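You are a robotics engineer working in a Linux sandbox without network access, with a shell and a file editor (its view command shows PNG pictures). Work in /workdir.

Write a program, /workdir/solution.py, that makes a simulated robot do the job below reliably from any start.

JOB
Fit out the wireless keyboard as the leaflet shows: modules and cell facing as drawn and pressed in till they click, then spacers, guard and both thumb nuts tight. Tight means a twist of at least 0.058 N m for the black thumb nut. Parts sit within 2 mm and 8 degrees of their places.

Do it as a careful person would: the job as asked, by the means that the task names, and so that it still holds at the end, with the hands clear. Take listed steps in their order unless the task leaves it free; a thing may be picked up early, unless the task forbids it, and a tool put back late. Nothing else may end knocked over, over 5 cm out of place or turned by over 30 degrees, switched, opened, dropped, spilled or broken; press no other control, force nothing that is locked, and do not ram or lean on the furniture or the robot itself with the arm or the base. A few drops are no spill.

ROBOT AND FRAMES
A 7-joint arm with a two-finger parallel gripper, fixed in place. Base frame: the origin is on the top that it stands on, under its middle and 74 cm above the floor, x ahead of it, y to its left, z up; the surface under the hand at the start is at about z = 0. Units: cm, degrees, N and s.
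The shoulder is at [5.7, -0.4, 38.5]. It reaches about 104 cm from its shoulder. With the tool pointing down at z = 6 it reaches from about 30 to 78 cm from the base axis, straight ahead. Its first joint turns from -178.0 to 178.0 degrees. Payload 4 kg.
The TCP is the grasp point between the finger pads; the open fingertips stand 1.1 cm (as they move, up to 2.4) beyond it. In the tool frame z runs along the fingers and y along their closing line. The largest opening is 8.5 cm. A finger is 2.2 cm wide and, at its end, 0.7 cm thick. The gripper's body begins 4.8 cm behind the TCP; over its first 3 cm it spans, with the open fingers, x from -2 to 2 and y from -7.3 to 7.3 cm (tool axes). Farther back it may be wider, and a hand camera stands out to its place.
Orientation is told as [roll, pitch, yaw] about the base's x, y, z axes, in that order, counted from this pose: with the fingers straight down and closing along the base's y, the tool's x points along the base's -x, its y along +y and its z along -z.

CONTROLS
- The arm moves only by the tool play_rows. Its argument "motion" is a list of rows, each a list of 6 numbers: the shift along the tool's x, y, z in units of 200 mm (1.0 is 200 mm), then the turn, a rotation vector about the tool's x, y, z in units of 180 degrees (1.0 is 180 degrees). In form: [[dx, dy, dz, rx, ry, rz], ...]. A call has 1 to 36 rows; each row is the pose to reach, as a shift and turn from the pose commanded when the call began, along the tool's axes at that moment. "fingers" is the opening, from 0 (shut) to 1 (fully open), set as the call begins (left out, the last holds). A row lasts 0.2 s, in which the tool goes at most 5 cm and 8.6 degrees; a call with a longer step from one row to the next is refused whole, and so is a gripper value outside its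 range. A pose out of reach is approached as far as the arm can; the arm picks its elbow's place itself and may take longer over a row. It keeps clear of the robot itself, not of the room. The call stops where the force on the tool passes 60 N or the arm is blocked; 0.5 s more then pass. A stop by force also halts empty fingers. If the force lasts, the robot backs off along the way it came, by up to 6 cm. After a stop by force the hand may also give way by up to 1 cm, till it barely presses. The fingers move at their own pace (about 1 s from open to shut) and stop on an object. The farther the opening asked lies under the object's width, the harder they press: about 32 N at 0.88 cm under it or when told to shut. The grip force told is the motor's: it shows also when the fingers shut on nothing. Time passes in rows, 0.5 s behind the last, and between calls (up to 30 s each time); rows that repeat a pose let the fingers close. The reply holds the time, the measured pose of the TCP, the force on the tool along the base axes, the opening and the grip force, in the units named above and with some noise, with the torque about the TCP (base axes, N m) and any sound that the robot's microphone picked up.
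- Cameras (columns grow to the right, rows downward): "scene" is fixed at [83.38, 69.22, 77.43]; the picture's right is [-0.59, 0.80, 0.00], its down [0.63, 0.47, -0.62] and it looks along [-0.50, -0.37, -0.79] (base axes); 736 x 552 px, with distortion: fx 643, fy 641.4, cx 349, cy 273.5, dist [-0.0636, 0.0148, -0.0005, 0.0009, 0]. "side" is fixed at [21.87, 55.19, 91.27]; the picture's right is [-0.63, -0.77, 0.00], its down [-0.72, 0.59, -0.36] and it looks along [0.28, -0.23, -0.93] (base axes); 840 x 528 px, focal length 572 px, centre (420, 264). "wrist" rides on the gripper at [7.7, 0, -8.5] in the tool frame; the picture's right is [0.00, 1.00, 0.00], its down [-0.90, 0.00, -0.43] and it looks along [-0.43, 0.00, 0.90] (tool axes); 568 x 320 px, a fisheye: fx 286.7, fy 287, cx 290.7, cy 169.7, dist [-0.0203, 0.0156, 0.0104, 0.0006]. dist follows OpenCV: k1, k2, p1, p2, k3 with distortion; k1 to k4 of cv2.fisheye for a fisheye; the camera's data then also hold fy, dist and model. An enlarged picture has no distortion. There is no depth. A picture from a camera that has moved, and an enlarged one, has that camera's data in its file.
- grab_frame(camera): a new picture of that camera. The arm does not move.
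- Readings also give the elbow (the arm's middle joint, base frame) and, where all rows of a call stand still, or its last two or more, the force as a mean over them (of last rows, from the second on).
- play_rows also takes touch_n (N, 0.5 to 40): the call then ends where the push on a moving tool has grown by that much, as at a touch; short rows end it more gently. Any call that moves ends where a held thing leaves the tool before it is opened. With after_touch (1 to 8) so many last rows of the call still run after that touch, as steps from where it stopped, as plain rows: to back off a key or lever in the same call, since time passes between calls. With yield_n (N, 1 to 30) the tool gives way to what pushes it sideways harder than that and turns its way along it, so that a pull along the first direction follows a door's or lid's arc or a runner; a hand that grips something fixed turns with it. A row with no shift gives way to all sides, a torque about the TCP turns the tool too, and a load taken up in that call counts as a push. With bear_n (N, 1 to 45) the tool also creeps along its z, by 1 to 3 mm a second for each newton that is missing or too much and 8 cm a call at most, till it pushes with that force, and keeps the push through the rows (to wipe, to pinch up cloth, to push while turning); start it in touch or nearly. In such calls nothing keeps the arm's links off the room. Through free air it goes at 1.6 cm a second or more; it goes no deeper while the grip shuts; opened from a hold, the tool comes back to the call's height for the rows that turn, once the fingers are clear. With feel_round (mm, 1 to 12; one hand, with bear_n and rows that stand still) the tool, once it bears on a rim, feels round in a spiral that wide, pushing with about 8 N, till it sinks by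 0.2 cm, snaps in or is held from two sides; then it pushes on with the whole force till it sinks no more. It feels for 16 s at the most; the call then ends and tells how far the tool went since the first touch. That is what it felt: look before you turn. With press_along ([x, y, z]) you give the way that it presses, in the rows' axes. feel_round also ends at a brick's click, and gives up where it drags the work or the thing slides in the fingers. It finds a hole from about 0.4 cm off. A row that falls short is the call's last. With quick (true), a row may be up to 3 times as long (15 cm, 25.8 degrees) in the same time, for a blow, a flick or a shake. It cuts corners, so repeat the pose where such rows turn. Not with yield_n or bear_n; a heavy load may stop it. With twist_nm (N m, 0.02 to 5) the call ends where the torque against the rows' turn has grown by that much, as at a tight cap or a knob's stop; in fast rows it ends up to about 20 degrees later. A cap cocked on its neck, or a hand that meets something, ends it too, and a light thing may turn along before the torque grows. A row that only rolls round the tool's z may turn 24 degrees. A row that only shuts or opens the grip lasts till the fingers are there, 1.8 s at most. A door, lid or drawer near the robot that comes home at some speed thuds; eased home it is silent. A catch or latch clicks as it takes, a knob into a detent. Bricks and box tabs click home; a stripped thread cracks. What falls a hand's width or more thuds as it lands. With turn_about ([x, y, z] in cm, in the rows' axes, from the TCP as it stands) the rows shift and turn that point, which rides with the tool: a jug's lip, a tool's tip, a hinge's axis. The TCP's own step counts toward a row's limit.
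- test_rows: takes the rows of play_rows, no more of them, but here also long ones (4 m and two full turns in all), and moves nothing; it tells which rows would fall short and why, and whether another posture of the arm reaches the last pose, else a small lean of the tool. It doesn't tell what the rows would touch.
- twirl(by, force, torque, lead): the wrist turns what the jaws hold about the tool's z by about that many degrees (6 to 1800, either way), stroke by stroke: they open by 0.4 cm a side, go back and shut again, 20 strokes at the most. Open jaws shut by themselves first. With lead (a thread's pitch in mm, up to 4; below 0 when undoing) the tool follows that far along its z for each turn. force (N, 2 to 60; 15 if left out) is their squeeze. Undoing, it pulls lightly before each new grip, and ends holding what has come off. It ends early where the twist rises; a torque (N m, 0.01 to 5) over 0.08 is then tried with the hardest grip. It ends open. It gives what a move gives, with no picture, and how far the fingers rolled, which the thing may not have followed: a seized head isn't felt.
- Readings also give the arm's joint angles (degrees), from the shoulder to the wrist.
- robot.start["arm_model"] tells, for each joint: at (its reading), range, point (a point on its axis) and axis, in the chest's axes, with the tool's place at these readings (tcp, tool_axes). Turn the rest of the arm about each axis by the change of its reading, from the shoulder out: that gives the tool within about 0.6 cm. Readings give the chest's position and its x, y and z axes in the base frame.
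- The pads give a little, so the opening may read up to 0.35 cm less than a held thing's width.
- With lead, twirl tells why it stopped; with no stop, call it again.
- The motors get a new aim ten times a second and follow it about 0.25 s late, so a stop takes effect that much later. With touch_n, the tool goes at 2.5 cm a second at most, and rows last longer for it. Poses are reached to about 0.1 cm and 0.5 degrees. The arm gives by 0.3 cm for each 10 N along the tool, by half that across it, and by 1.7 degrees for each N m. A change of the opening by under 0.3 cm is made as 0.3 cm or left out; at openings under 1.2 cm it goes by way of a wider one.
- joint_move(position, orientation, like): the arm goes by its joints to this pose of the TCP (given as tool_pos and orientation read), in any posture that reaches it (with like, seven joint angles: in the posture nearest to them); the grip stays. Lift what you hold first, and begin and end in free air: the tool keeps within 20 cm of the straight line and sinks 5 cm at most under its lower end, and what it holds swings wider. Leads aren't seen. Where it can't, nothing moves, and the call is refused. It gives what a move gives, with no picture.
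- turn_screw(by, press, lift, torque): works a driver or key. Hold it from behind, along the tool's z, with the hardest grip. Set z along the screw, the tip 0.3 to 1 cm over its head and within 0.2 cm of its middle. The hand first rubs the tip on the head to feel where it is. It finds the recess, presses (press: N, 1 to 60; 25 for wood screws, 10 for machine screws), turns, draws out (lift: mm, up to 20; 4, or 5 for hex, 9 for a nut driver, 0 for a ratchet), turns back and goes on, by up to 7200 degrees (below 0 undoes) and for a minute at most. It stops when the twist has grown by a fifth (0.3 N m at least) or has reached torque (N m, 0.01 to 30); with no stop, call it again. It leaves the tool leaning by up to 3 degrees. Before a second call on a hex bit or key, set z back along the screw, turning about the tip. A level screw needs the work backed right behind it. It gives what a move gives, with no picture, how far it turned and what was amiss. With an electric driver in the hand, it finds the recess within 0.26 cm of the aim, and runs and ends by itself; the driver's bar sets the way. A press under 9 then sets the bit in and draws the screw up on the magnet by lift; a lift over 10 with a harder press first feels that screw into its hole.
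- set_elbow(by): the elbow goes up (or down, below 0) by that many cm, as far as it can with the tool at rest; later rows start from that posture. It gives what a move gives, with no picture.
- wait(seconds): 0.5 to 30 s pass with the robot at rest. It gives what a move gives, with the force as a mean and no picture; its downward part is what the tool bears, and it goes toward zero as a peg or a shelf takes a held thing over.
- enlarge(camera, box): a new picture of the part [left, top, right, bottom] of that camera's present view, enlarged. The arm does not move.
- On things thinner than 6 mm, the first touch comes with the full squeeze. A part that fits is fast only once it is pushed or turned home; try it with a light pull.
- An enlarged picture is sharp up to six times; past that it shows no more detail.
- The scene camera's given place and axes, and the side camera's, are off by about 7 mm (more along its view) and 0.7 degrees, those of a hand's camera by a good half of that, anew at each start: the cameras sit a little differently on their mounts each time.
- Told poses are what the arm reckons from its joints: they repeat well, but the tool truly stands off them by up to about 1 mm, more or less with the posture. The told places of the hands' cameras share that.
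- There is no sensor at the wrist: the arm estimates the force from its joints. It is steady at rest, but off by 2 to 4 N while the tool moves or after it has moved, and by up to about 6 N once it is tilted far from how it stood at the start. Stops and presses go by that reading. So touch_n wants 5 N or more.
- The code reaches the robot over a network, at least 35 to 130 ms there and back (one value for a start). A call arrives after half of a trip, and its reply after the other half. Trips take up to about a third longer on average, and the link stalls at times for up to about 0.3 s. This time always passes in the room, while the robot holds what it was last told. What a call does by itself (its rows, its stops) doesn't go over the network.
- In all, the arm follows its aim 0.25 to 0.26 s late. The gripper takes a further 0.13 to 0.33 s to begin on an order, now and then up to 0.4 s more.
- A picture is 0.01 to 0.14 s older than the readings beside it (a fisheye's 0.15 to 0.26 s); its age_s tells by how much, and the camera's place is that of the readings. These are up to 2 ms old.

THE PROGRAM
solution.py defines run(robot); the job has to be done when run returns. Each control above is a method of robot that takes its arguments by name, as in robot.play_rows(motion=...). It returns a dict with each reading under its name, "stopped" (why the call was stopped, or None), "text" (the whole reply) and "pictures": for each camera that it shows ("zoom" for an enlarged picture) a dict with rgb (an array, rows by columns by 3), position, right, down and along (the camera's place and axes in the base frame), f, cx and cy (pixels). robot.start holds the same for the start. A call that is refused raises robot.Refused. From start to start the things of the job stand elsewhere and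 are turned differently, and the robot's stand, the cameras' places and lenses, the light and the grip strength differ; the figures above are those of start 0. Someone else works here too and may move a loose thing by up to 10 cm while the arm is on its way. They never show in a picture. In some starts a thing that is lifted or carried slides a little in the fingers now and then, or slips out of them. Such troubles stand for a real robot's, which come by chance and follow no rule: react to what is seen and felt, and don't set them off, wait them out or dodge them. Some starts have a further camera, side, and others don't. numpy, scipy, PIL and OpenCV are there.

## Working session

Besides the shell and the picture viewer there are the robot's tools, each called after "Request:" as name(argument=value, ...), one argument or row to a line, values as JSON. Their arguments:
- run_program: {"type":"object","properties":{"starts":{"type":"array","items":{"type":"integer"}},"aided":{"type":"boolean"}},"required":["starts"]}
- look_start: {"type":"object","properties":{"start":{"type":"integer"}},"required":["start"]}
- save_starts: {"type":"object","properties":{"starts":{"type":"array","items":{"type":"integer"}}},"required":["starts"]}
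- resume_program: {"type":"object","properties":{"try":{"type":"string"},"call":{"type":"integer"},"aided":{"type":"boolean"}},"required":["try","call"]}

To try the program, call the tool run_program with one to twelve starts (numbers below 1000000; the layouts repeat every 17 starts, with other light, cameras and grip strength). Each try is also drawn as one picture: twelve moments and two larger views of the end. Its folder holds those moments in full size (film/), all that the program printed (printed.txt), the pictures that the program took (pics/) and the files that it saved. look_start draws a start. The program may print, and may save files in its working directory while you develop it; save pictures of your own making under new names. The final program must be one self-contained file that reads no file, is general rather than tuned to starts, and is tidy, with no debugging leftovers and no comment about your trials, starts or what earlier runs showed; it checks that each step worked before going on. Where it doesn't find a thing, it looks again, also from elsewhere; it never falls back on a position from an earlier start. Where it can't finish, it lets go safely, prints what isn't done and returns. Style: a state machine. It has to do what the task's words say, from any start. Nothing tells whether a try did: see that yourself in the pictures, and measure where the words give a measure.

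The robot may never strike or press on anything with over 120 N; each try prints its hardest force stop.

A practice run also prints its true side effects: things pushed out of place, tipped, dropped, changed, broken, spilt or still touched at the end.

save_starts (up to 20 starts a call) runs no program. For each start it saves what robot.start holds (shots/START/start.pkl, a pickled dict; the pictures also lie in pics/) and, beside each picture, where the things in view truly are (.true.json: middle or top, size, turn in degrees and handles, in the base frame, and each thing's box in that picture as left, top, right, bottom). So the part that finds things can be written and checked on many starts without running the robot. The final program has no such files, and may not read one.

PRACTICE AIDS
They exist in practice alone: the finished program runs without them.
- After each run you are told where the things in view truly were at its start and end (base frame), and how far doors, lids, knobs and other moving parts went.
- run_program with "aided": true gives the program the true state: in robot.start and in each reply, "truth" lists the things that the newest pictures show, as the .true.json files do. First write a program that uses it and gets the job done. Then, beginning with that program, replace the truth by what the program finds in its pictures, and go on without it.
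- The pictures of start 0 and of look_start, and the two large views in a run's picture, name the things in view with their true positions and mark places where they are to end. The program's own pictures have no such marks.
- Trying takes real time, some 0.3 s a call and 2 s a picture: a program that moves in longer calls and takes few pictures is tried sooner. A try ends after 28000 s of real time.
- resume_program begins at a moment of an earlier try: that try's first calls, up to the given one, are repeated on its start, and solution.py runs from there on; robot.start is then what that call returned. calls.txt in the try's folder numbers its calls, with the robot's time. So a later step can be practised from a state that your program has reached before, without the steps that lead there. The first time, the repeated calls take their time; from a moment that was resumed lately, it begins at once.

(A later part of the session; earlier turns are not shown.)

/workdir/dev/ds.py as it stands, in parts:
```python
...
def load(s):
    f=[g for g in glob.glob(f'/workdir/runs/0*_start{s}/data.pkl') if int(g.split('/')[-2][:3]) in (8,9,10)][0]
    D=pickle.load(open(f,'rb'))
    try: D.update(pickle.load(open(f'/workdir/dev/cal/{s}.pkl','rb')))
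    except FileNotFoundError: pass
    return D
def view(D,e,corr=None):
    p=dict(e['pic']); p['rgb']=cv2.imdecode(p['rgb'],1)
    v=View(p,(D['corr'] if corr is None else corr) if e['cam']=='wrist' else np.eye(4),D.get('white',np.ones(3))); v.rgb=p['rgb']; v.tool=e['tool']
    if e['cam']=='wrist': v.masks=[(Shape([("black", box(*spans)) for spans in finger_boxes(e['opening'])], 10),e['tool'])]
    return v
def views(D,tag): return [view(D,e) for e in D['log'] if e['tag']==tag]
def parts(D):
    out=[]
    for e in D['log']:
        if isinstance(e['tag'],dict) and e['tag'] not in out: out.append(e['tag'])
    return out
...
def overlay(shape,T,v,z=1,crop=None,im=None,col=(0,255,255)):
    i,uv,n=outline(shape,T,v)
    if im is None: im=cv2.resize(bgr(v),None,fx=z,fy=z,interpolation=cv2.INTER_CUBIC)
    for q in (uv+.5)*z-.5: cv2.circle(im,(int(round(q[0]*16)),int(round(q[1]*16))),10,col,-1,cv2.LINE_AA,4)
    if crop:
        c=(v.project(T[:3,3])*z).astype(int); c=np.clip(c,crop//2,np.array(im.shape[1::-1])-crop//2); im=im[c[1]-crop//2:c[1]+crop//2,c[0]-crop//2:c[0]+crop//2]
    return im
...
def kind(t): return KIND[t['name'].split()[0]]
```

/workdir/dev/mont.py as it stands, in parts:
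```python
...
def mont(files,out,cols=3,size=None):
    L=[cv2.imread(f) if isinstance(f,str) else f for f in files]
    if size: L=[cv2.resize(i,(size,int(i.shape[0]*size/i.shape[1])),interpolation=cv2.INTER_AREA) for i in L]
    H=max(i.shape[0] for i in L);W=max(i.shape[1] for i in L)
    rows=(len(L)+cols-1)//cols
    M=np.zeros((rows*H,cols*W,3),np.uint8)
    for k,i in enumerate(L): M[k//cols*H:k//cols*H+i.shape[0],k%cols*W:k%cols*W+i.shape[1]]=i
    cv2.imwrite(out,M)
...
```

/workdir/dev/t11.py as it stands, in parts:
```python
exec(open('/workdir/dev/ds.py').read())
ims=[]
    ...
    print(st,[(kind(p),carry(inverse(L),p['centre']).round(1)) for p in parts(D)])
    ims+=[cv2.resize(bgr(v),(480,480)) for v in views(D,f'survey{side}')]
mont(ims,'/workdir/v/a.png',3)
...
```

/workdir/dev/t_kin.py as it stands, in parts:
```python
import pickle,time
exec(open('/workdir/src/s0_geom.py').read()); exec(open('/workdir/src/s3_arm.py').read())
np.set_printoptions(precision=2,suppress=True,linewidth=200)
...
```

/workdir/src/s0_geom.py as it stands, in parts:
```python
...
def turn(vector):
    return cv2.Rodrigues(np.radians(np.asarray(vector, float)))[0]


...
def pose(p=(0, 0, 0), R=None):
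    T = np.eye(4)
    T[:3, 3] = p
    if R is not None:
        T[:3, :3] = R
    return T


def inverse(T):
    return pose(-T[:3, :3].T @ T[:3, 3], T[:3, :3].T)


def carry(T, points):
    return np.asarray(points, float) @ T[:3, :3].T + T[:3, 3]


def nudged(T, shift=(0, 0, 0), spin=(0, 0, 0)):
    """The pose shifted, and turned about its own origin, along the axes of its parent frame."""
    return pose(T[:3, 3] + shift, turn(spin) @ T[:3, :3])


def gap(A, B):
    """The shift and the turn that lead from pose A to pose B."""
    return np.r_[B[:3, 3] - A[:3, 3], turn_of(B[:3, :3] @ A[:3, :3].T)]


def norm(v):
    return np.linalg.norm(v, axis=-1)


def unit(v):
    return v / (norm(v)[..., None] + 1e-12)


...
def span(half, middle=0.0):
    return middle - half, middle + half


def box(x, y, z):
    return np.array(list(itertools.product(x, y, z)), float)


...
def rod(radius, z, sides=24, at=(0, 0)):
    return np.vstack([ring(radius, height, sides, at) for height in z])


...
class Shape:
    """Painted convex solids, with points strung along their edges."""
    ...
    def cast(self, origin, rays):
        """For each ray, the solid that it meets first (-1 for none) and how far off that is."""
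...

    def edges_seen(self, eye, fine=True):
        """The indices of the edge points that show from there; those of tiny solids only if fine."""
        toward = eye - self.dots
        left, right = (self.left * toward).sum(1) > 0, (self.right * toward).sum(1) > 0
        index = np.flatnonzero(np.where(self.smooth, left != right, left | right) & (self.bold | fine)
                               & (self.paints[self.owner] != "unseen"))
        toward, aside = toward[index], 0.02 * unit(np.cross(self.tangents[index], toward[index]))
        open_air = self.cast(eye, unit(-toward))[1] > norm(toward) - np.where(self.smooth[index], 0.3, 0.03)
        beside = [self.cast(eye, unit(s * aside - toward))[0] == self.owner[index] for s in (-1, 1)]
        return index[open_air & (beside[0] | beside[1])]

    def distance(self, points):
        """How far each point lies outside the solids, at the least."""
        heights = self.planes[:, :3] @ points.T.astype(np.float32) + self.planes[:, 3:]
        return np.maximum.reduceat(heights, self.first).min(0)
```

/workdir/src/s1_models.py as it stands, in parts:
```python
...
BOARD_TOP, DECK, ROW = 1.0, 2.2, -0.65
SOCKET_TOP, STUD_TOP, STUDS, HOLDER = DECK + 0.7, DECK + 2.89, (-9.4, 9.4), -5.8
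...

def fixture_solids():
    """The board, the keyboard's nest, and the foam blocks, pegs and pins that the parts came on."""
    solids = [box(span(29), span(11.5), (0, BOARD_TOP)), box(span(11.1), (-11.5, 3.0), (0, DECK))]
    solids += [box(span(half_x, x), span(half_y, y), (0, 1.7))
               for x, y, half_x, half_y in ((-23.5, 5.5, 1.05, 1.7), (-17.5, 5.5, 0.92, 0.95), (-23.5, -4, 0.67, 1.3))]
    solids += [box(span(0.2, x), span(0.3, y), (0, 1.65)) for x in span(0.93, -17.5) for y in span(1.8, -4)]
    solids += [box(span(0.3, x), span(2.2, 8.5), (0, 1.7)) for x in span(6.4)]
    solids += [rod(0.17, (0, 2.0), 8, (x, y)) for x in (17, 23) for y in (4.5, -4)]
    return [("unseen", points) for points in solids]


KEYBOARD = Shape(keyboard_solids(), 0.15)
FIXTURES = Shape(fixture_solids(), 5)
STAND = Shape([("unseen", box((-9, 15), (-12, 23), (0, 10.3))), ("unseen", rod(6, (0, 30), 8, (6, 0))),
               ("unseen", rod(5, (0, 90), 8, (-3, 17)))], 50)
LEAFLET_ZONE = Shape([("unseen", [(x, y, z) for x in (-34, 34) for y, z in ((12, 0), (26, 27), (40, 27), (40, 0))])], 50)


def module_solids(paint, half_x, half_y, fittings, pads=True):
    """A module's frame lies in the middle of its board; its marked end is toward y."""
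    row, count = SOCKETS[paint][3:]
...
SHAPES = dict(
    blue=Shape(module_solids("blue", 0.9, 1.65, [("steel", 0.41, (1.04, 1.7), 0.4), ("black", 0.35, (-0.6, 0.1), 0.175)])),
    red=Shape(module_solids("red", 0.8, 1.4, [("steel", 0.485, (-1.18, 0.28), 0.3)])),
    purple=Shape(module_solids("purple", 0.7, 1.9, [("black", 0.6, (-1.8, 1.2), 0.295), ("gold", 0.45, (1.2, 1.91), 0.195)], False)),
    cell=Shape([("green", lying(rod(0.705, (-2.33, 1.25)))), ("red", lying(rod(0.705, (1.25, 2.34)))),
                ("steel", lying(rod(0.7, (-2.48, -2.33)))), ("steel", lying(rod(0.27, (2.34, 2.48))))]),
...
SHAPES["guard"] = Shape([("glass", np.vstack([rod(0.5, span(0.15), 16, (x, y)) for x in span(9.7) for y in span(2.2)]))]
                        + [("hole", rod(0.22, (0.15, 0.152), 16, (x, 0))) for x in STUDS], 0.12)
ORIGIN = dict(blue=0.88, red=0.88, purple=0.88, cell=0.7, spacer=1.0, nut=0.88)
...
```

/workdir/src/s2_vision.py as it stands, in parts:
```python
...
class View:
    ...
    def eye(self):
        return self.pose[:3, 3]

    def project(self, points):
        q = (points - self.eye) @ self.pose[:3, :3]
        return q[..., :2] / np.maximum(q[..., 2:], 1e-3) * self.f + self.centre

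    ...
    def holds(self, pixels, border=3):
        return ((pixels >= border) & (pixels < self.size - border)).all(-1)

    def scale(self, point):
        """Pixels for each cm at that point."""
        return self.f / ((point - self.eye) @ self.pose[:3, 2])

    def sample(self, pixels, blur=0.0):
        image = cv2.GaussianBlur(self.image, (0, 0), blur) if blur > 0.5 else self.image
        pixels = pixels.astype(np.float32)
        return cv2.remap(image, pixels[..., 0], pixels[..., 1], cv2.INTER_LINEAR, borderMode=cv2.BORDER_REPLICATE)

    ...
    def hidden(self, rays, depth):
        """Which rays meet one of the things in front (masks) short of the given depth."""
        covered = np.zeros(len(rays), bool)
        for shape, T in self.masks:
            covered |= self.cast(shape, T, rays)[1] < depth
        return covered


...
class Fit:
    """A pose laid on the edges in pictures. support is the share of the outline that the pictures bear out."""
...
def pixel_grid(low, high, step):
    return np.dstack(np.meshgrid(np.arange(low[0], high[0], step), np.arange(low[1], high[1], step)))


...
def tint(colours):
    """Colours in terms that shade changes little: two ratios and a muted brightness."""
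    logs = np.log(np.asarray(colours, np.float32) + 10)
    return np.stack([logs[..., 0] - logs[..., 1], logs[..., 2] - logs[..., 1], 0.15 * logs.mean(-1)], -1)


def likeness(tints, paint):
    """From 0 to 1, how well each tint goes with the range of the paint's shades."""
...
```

View /workdir/v/a.png

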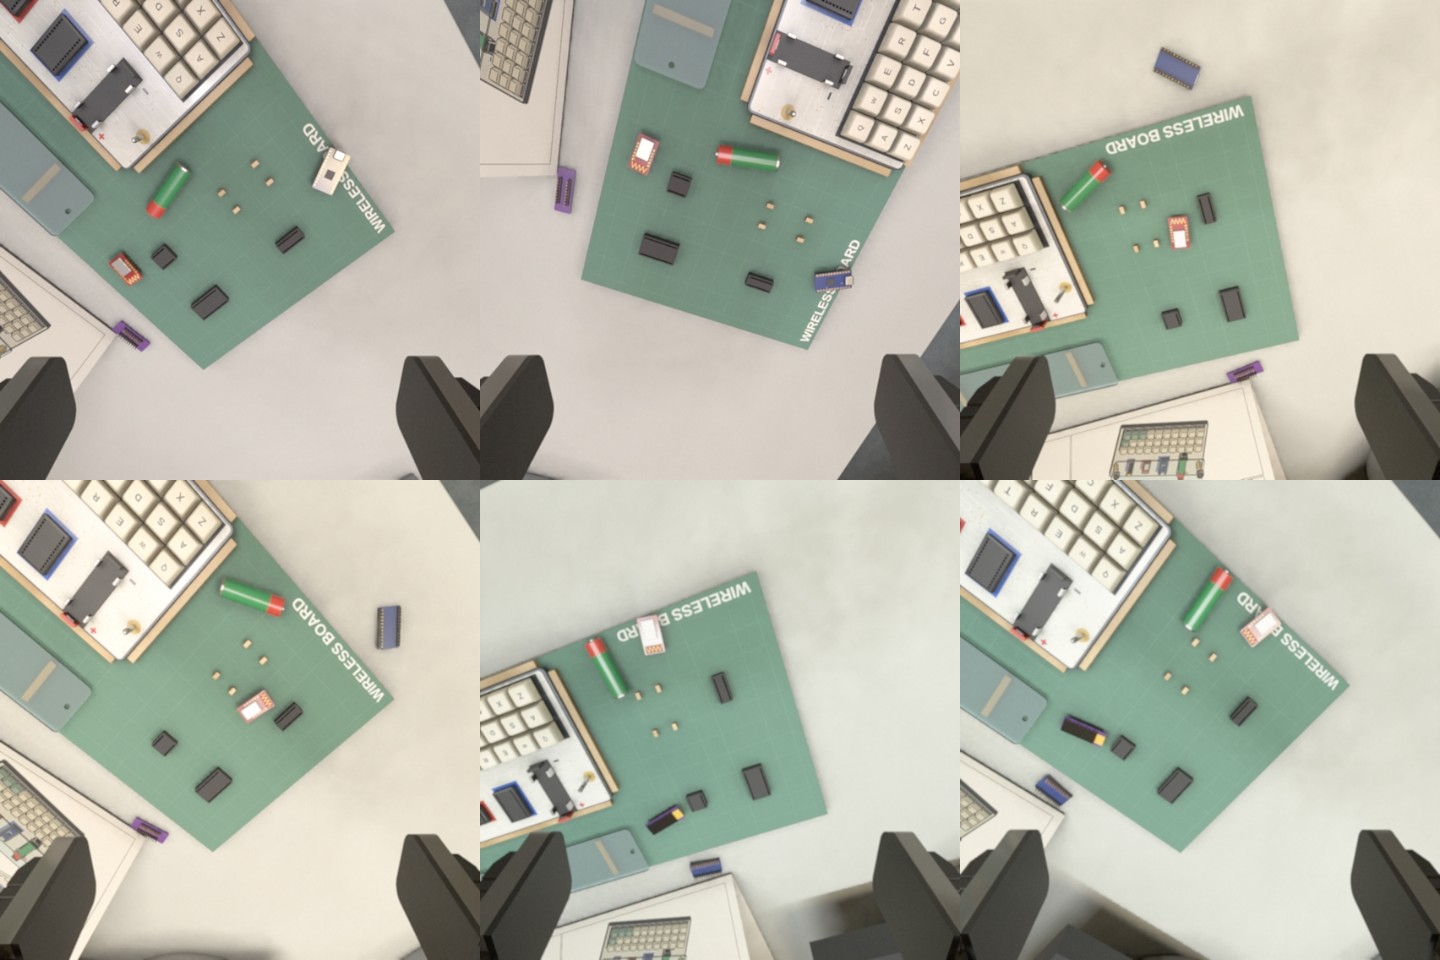

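View /workdir/v/b.png

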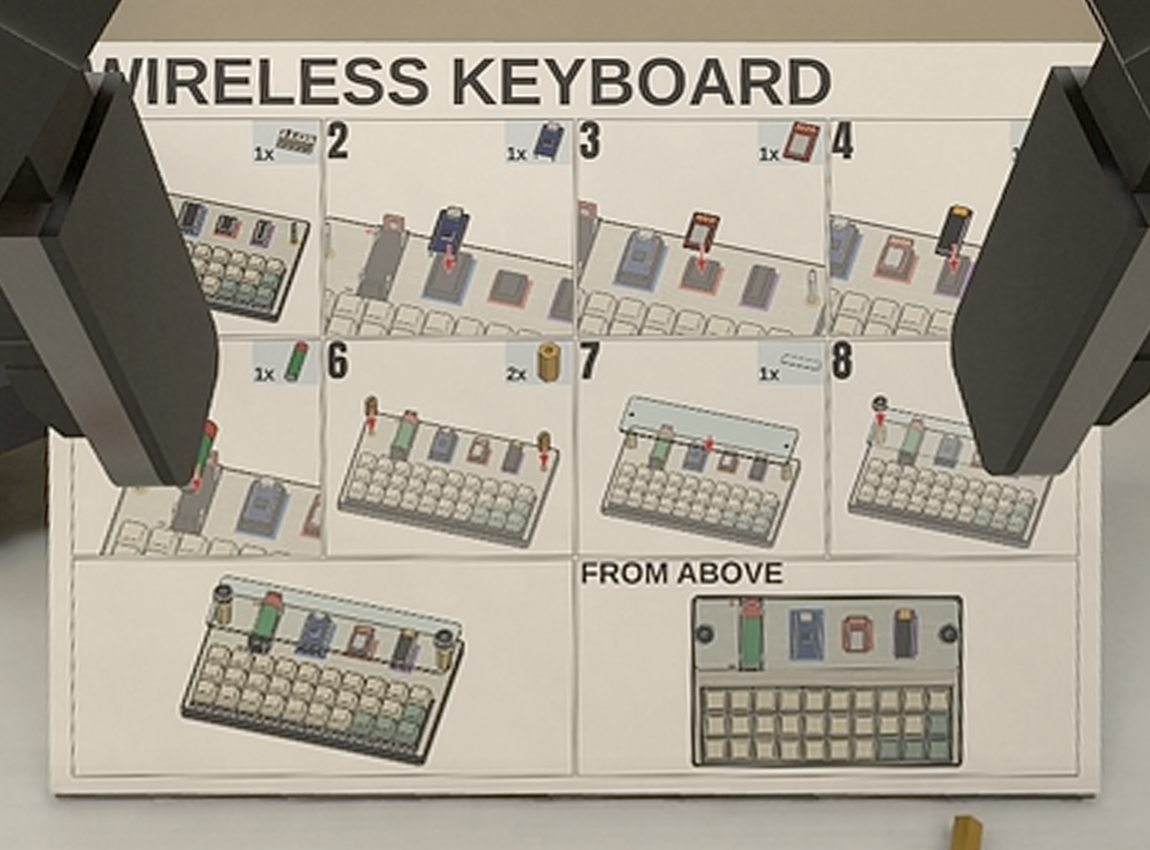

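```bash
cd /workdir; python - <<'E'
s=open('src/s1_models.py').read()
a=s.index('def fixture_solids'); b=s.index('KEYBOARD = Shape')
s=s[:a]+'''def fixture_solids():
    """The keyboard's nest, and the foam blocks, pegs, rails and pins that the parts came on."""
    wood = [box(span(11.1), (-11.5, 3.0), (0, DECK - 0.2))]
    wood += [box(span(0.2, x), span(0.3, y), (0, 1.65)) for x in span(0.93, -17.5) for y in span(1.8, -4)]
    wood += [box(span(0.3, x), span(2.2, 8.5), (0, 1.7)) for x in span(6.4)]
    wood += [rod(0.17, (0, 2.0), 8, (x, y)) for x in (17, 23) for y in (4.5, -4)]
    foam = [box(span(half_x, x), span(half_y, y), (0, 1.7))
            for x, y, half_x, half_y in ((-23.5, 5.5, 1.05, 1.7), (-17.5, 5.5, 0.92, 0.95), (-23.5, -4, 0.67, 1.3))]
    return [("gold", points) for points in wood] + [("black", points) for points in foam]


def leaflet_solids():
    """A leaning sheet on a prop, printed with a frame of panels; its origin lies under the middle of its foot."""
    face = pose([0, 0, 0.3], turn(X * 60))
    panels = [box(x, y, (0, 0.01)) for x in ((-20.1, 0), (0, 20.1)) for y in ((1.0, 9.75), (9.75, 18.45), (18.45, 27.25))]
    return [("white", carry(face, points)) for points in panels + [box(span(21), (0.15, 30.3), (-0.4, 0))]] \\
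        + [("unseen", [(x, y, z) for x in span(20.9) for y, z in ((0.6, 0), (15.4, 26), (19.5, 0))])]


'''+s[b:]
s=s.replace('''FIXTURES = Shape(fixture_solids(), 5)''','''BOARD = Shape([("green", box(span(29), span(11.5), (0, BOARD_TOP)))], 50)
FIXTURES = Shape(fixture_solids(), 5)
LEAFLET = Shape(leaflet_solids(), 0.5)''')
open('src/s1_models.py','w').write(s)
E
cat > dev/t12.py <<'E'
exec(open('/workdir/dev/ds.py').read())
def edge_map(view,step):
    smooth = cv2.GaussianBlur(view.image, (0, 0), 1.0)
    dx, dy = (cv2.Sobel(smooth, -1, *order) / (smooth.mean(2, keepdims=True) + 40) for order in ((1, 0), (0, 1)))
    twofold = np.dstack([(dx * dx - dy * dy).sum(2), 2 * (dx * dy).sum(2)])
    return twofold / (norm(twofold)[..., None] + 0.1)
def sweep(shape,T,views,reach,turns,step=0.25):
    """brute force over shifts on the level and turns"""
    best=[]
    maps=[cv2.GaussianBlur(edge_map(v,1),(0,0),0.5*step*v.scale(T[:3,3])) for v in views]
    dice=np.random.default_rng(0)
    seen=[shape.edges_seen(carry(inverse(T),v.eye)) for v in views]
    seen=[i[np.linspace(0,len(i)-1,150).astype(int)] for i in seen]
    shifts=np.float32(box(np.arange(-reach[0],reach[0],step),np.arange(-reach[1],reach[1],step),[0])@T[:3,:3].T)
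    for a in turns:
        A=nudged(T,spin=Z*a); total=0
        for v,m,i in zip(views,maps,seen):
            P=carry(A,shape.dots[i]); t=unit(v.project(P+0.01*shape.tangents[i]@A[:3,:3].T)-v.project(P))
            q=np.float32((P-v.eye)@v.pose[:3,:3])+np.float32(shifts@v.pose[:3,:3])[:,None]
            uv=q[...,:2]/q[...,2:]*np.float32(v.f)+np.float32(v.centre)
            e=cv2.remap(m,uv,None,cv2.INTER_NEAREST)
            total=total+(e*np.float32(np.c_[t[:,1]**2-t[:,0]**2,-2*t[:,0]*t[:,1]])).sum(2).mean(1)
        best.append((total.max(),nudged(A,shifts[total.argmax()])))
    return sorted(best,key=lambda b:-b[0])
ims=[]
for st in range(17):
    D=load(st); kit=D['kit']; t=[t for t in D['truth'] if t['name']=='leaflet'][0]; L=pose([*t['centre'][:2],0],turn(Z*t['yaw']))@pose([0,-9.65,0])
    V=views(D,'leaflet')[:1]; t0=time.time()
    B=sweep(LEAFLET,kit@pose([0,17,0]),V,(15,6),np.arange(-15,15.1,1))
    f=max((Fit(LEAFLET,T,V,(6,4,3,2),(1,1,.02,.02,.02,2)) for _,T in B[:3]),key=lambda f:f.support)
    print(st,round(B[0][0],2),round(f.support,2),gap(np.eye(4),inverse(L)@f.pose),round(time.time()-t0,1),end=' | ')
    if st<4: ims.append(overlay(LEAFLET,f.pose,V[0]))
    V=views(D,f'guard'); t0=time.time(); G=kit@pose([0,8.5,1.85])
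    B=sweep(SHAPES['guard'],G,V,(11,11),np.arange(-40,41,2))
    f=max((Fit(SHAPES['guard'],T,V,(8,6,4,3,2),(1,1,.5,3,3,2)) for _,T in B[:3]),key=lambda f:f.support)
    print(round(B[0][0],2),round(B[10][0],2),round(f.support,2),gap(np.eye(4),inverse(G)@f.pose),round(time.time()-t0,1))
    if st<2: ims.append(overlay(SHAPES['guard'],f.pose,V[0]))
mont(ims,'/workdir/v/a.png',3)
E
export OMP_NUM_THREADS=1 OPENBLAS_NUM_THREADS=1; python dev/t12.py
```

```text
0 0.44 0.87 [-0.246 -0.197  0.053  0.002 -0.001 -0.478] 1.3 | 1.16 0.5 0.96 [-0.003  0.016 -0.276 -2.131  0.185  0.003] 4.1
1 0.5 0.87 [ 0.259 -0.2   -0.002  0.     0.002  0.265] 1.2 | 0.99 0.34 0.94 [-0.027  0.028 -0.188  0.783  0.525  0.345] 4.3
2 0.5 0.89 [-0.152 -0.286  0.015  0.002 -0.002 -0.072] 1.3 | 1.02 0.37 0.92 [ 0.007 -0.074  0.02   0.131 -0.036  0.008] 4.2
3 0.46 0.85 [-0.099 -0.227  0.021  0.002  0.    -0.957] 1.2 | 1.16 0.49 0.95 [-0.031 -0.02  -0.288 -2.281 -0.088 -0.065] 4.3
4 0.41 0.75 [-0.182  0.021  0.032  0.002  0.002 -0.724] 1.2 | 1.18 0.61 0.94 [ 0.019  0.102 -0.25   1.364 -0.095  0.046] 4.3
5 0.48 0.88 [-0.197 -0.042  0.029  0.003  0.002 -0.864] 1.2 | 1.23 0.53 0.95 [ 0.023  0.139 -0.273  1.274  0.25   0.149] 4.4
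6 0.44 0.76 [ 0.233  0.167 -0.027  0.     0.002  0.16 ] 1.1 | 1.06 0.34 0.87 [ 0.025 -0.021 -0.145  1.001  0.072 -0.012] 4.0
7 0.44 0.75 [-0.331  0.168 -0.007  0.002  0.003 -1.461] 1.1 | 1.18 0.56 0.94 [ 0.013  0.065 -0.222  1.462  0.024  0.023] 4.4
8 0.46 0.82 [-0.247 -0.086  0.04   0.002  0.001 -0.747] 1.2 | 1.21 0.44 0.95 [ 0.044  0.124 -0.222  1.269  0.033 -0.064] 4.2
9 0.5 0.85 [ 0.075  0.144 -0.022  0.002 -0.    -0.46 ] 1.4 | 1.15 0.51 0.84 [ 0.004  0.03  -0.322  0.717 -0.071 -0.036] 4.1
10 0.45 0.79 [ 0.288 -0.048 -0.091  0.001 -0.001  0.769] 1.2 | 1.16 0.52 0.93 [-0.055  0.205 -0.364  1.416  0.556  0.43 ] 4.4
11 0.44 0.78 [ 0.12  -0.156 -0.001  0.002  0.001  0.951] 1.2 | 1.13 0.47 0.92 [ 0.021  0.043 -0.198  1.019 -0.176 -0.115] 4.0
12 0.47 0.9 [-0.09  -0.402 -0.     0.003 -0.001 -0.533] 1.2 | 1.15 0.47 0.96 [-0.022  0.029 -0.145  0.655 -0.281 -0.149] 4.3
13 0.5 0.89 [-0.11  -0.428 -0.013  0.002 -0.001  0.14 ] 1.5 | 1.13 0.45 0.9 [-0.016 -0.036 -0.208 -2.283 -0.178 -0.079] 4.2
14 0.5 0.91 [-0.136 -0.476  0.013  0.002 -0.003  0.26 ] 1.3 | 0.99 0.5 0.94 [ 0.016  0.057 -0.255  1.209  0.34   0.096] 4.5
15 0.49 0.92 [ 0.005 -0.439  0.012  0.003 -0.005 -0.041] 1.2 | 1.13 0.48 0.92 [ 0.093  0.113 -0.227  1.204 -0.037  0.051] 4.5
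16 0.5 0.82 [-0.504 -0.249 -0.028  0.003 -0.001 -0.723] 1.2 | 1.21 0.48 0.94 [ 0.008  0.114 -0.221  1.137 -0.012  0.045] 4.5
```

View /workdir/v/a.png

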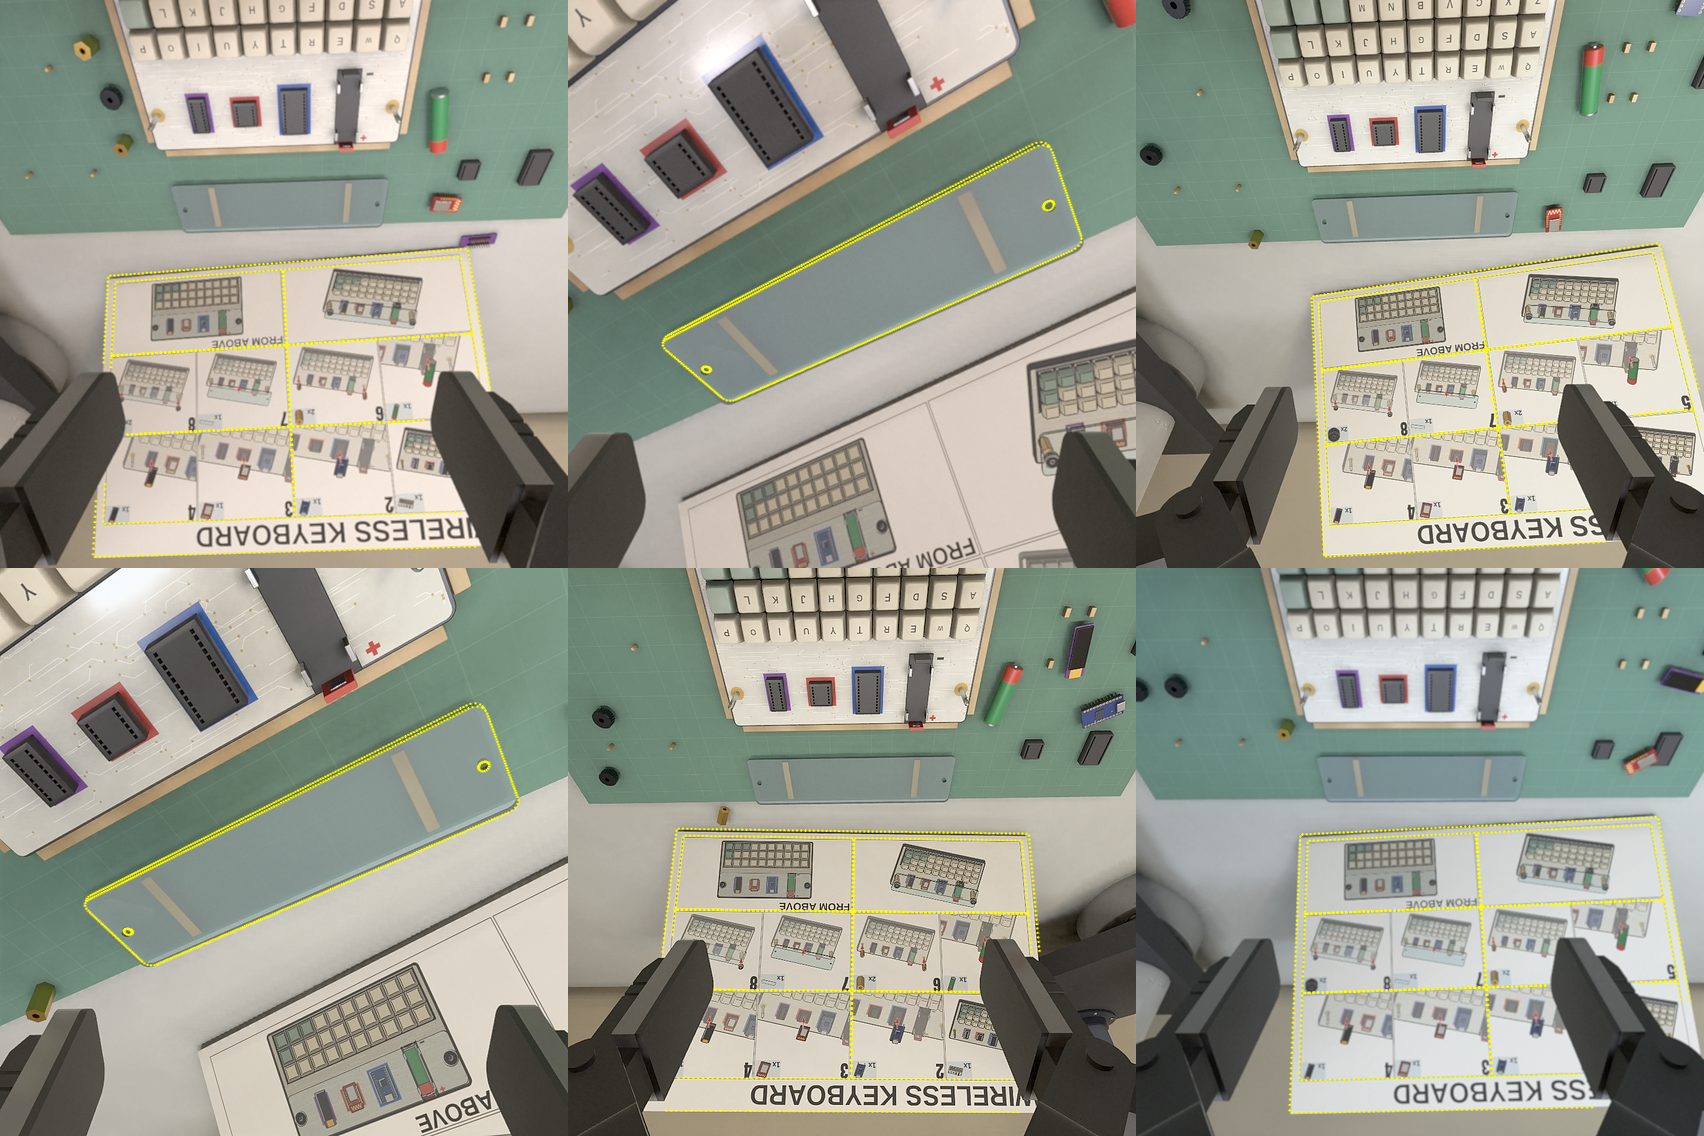

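```bash
cd /workdir; python - <<'E'
s=open('src/s0_geom.py').read()
a=s.index('    def edges_seen'); b=s.index('    def distance')
s=s[:a]+'''    def edges_seen(self, eye, fine=True):
        """The indices of the edge points that show from there; those of tiny solids only if fine."""
        toward, paints = eye - self.dots, self.paints[self.owner]
        left, right = (self.left * toward).sum(1) > 0, (self.right * toward).sum(1) > 0
        index = np.flatnonzero(np.where(self.smooth, left != right, left | right | (paints == "glass"))
                               & (self.bold | fine) & (paints != "unseen"))
        toward, aside = toward[index], 0.02 * unit(np.cross(self.tangents[index], toward[index]))
        open_air = self.cast(eye, unit(-toward))[1] > norm(toward) - np.where(self.smooth[index], 0.3, 0.03)
        beside = [self.cast(eye, unit(s * aside - toward))[0] == self.owner[index] for s in (-1, 1)]
        return index[open_air & (beside[0] | beside[1]) | (paints[index] == "glass")]

'''+s[b:]
open('src/s0_geom.py','w').write(s)
s=open('src/s1_models.py').read()
s=s.replace('''[("hole", rod(0.22, (0.15, 0.152), 16, (x, 0))) for x in STUDS]''','''[("glass", rod(0.22, span(0.15), 16, (x, 0))) for x in STUDS]''')
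open('src/s1_models.py','w').write(s)
E
sed -i 's/np.arange(-40,41,2))/np.arange(-4,5,2))/' dev/t12.py
cat > dev/t13.py <<'E'
exec(open('/workdir/dev/ds.py').read())
TELL=dict(blue=['blue'],red=['red'],purple=['purple','black'],cell=['green','red'],spacer=['gold'],nut=['black'])
TELL['purple']=['purple']
def blobs(kind,views,things,middle,radius,kit):
    ground=pixel_grid(middle[:2]-radius,middle[:2]+radius,0.25)
    q=np.abs(carry(inverse(kit),np.dstack([ground,0*ground[...,0]])))
    P=np.dstack([ground,0.7+((q[...,0]<29)&(q[...,1]<11.5))])
    out=[];seen=[]
    for v in views:
        pixels=v.project(P); tints=tint(v.sample(pixels,0.08*v.scale(middle)))
        rays=v.rays(pixels.reshape(-1,2)); first=np.full(len(rays),'',dtype='U8'); depth=np.full(len(rays),np.inf)
        for shape,T in things:
            solid,d=v.cast(shape,T,rays); near=d<depth; first[near]=shape.paints[solid[near]]; depth[near]=d[near]
        first=first.reshape(P.shape[:2])
        open_=v.holds(pixels)&~v.hidden(rays,np.inf).reshape(first.shape)
        resp=0
        for paint in TELL[kind]:
            like=likeness(tints,paint)
            like=np.maximum(like-cv2.morphologyEx(cv2.GaussianBlur(like,(0,0),1),cv2.MORPH_OPEN,np.ones((13,13))),0)
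            like*=cv2.erode(np.uint8(open_&(first!=paint)),np.ones((3,3)))
            resp=resp+cv2.GaussianBlur(like,(0,0),2.5 if kind!='cell' else 5)
        out.append(resp); seen.append(open_)
    out=np.array(out); resp=(np.sqrt(out).sum(0)/np.maximum(np.sum(seen,0),1.5))**2
    peaks=np.argwhere((resp==cv2.dilate(resp,np.ones((9,9))))&(resp>0.01))
    return sorted([(resp[i,j],P[i,j]) for i,j in peaks],key=lambda p:-p[0]),resp
ims=[]
for st in range(17):
    D=load(st); kit=D['kit']; t=[t for t in D['truth'] if t['name']=='leaflet'][0]; L=pose([*t['centre'][:2],0],turn(Z*t['yaw']))@pose([0,-9.65,0])
    line=f'{st} '
    for k in TELL:
        side=1 if k in('nut','spacer') else -1; V=views(D,f'survey{side}'); t0=time.time()
        for v in V: v.masks+=[(LEAFLET,L),(STAND,np.eye(4))]
        B,resp=blobs(k,V,[(FIXTURES,kit),(KEYBOARD,kit)],carry(kit,[22*side,0,1]),19,kit)
        C=[np.array(t['centre']) for t in parts(D) if kind(t)==k]
        hits=[(i,round(float(b[0]),2),round(float(min(norm(b[1]-c) for c in C)),1)) for i,b in enumerate(B) if min(norm(b[1]-c) for c in C)<2]
        miss=[round(float(b[0]),2) for b in B if min(norm(b[1]-c) for c in C)>=2][:1]
        line+=f'| {k} {hits[:2]} {miss} '.replace(', ',' ')
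    print(line,round(time.time()-t0,1))
E
export OMP_NUM_THREADS=1 OPENBLAS_NUM_THREADS=1; python dev/t12.py | cut -d'|' -f2 > /tmp/a & python dev/t13.py; wait; head -8 /tmp/a
```

```text
0 | blue [(0 0.25 0.7) (1 0.22 0.9)] [0.16] | red [(0 0.17 0.8)] [0.13] | purple [(0 0.43 1.3) (1 0.43 1.3)] [0.04] | cell [(0 0.17 0.1)] [0.08] | spacer [(0 0.24 0.3) (1 0.06 0.5)] [] | nut [(0 0.52 1.1) (1 0.27 0.1)] [0.23]  0.2
1 | blue [(0 0.61 0.5)] [0.24] | red [(0 0.22 0.5)] [0.1] | purple [(0 0.05 0.8)] [0.04] | cell [(0 0.28 0.3)] [0.09] | spacer [(0 0.15 0.4) (1 0.1 0.5)] [] | nut [(0 0.43 0.2) (1 0.32 0.1)] [0.23]  0.2
2 | blue [(0 0.68 0.2)] [0.19] | red [(0 0.48 0.7)] [0.13] | purple [(1 0.03 1.3) (6 0.02 1.4)] [0.07] | cell [(1 0.22 0.5)] [0.23] | spacer [(0 0.27 0.2) (1 0.14 0.4)] [] | nut [(0 0.52 0.2) (1 0.46 0.1)] [0.25]  0.2
3 | blue [(0 0.3 0.8)] [0.12] | red [(0 0.22 0.4)] [0.16] | purple [(3 0.02 1.1) (4 0.02 1.0)] [0.04] | cell [(0 0.2 0.4)] [0.11] | spacer [(0 0.23 0.6)] [] | nut [(2 0.25 0.3) (3 0.25 0.3)] [0.32]  0.2
4 | blue [(0 0.63 0.8)] [0.18] | red [(0 0.2 0.6)] [0.16] | purple [(0 0.16 0.7)] [0.06] | cell [(0 0.21 0.5)] [0.08] | spacer [(0 0.2 0.5) (1 0.05 0.4)] [] | nut [(0 0.48 0.2) (1 0.42 0.1)] [0.16]  0.2
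5 | blue [(0 0.72 0.1)] [0.27] | red [(0 0.23 0.9)] [0.13] | purple [(0 0.09 0.8)] [0.05] | cell [(0 0.21 0.1)] [0.11] | spacer [(0 0.29 0.5) (1 0.05 0.4)] [] | nut [(0 0.28 0.2) (1 0.24 0.1)] [0.2]  0.2
6 | blue [(0 0.47 1.0)] [0.12] | red [(0 0.26 0.7)] [0.15] | purple [(0 0.1 1.8)] [0.08] | cell [(0 0.18 0.1)] [0.12] | spacer [(0 0.12 0.5) (1 0.03 0.4)] [] | nut [(0 0.31 0.1) (1 0.3 0.1)] [0.21]  0.2
7 | blue [(0 0.45 0.4)] [0.18] | red [(1 0.17 0.6) (2 0.16 1.0)] [0.19] | purple [(1 0.08 0.6)] [0.09] | cell [(0 0.16 0.4)] [0.09] | spacer [(0 0.13 0.4) (1 0.05 0.5)] [] | nut [(0 0.52 0.2) (1 0.4 0.2)] [0.11]  0.2
8 | blue [(0 0.6 0.7)] [0.17] | red [(0 0.18 0.9)] [0.16] | purple [(1 0.04 1.2)] [0.09] | cell [(0 0.2 0.3)] [0.07] | spacer [(0 0.18 0.6) (1 0.17 0.5)] [] | nut [(0 0.36 0.1) (2 0.27 0.2)] [0.28]  0.2
9 | blue [(0 0.48 0.5)] [0.28] | red [(1 0.1 0.4)] [0.1] | purple [(0 0.39 1.6) (1 0.35 1.4)] [0.06] | cell [(0 0.16 0.6)] [0.05] | spacer [(0 0.2 0.4) (1 0.11 0.3)] [] | nut [(0 0.6 0.1) (2 0.38 0.1)] [0.39]  0.2
10 | blue [(0 0.53 0.3)] [0.27] | red [(0 0.27 0.4)] [0.13] | purple [(0 0.48 1.3) (1 0.42 1.5)] [0.06] | cell [(0 0.22 0.5)] [0.12] | spacer [(0 0.09 0.5) (1 0.06 0.5)] [] | nut [(0 0.43 0.4) (1 0.42 0.3)] [0.14]  0.2
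11 | blue [(0 0.64 0.3)] [0.19] | red [(0 0.21 0.9)] [0.12] | purple [(0 0.43 1.3) (1 0.42 1.2)] [0.07] | cell [(0 0.2 0.1)] [0.09] | spacer [(0 0.18 0.5) (1 0.14 0.5)] [] | nut [(0 0.31 0.1) (1 0.29 0.1)] [0.21]  0.2
12 | blue [(0 0.62 0.1) (1 0.62 1.7)] [0.34] | red [(2 0.08 0.7)] [0.15] | purple [(0 0.05 0.6)] [0.04] | cell [(0 0.21 0.2)] [0.04] | spacer [(0 0.04 0.3) (1 0.03 0.5)] [] | nut [(0 0.46 0.1) (1 0.26 0.2)] [0.15]  0.2
13 | blue [(0 0.52 1.6) (1 0.5 0.4)] [0.3] | red [(0 0.18 0.5)] [0.11] | purple [(5 0.02 1.4) (14 0.01 1.7)] [0.06] | cell [(0 0.19 0.5)] [0.08] | spacer [(0 0.14 0.3) (1 0.07 0.4)] [] | nut [(0 0.5 0.1) (1 0.45 0.1)] [0.23]  0.2
14 | blue [(0 0.67 0.4)] [0.18] | red [(0 0.24 0.8)] [0.17] | purple [(1 0.04 1.3)] [0.07] | cell [(0 0.24 0.5)] [0.11] | spacer [(0 0.14 0.3) (1 0.07 0.4)] [] | nut [(0 0.51 0.2) (1 0.27 0.2)] [0.26]  0.2
15 | blue [(0 0.62 0.2)] [0.18] | red [(0 0.22 0.4)] [0.14] | purple [(0 0.05 0.8)] [0.04] | cell [(0 0.21 0.6)] [0.1] | spacer [(0 0.23 0.3) (1 0.07 0.3)] [] | nut [(0 0.47 0.1) (1 0.46 0.2)] [0.18]  0.2
16 | blue [(0 0.52 0.7)] [0.22] | red [(1 0.11 0.4)] [0.15] | purple [(0 0.07 0.9)] [0.05] | cell [(0 0.17 0.2)] [0.06] | spacer [(0 0.19 0.4) (1 0.16 0.4)] [] | nut [(0 0.5 1.2) (1 0.25 0.3)] [0.21]  0.3
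 Traceback (most recent call last):
  File "/workdir/dev/t12.py", line 36, in <module>
    print(round(B[0][0],2),round(B[10][0],2),round(f.support,2),gap(np.eye(4),inverse(G)@f.pose),round(time.time()-t0,1))
                                 ~^^^^
IndexError: list index out of range
```

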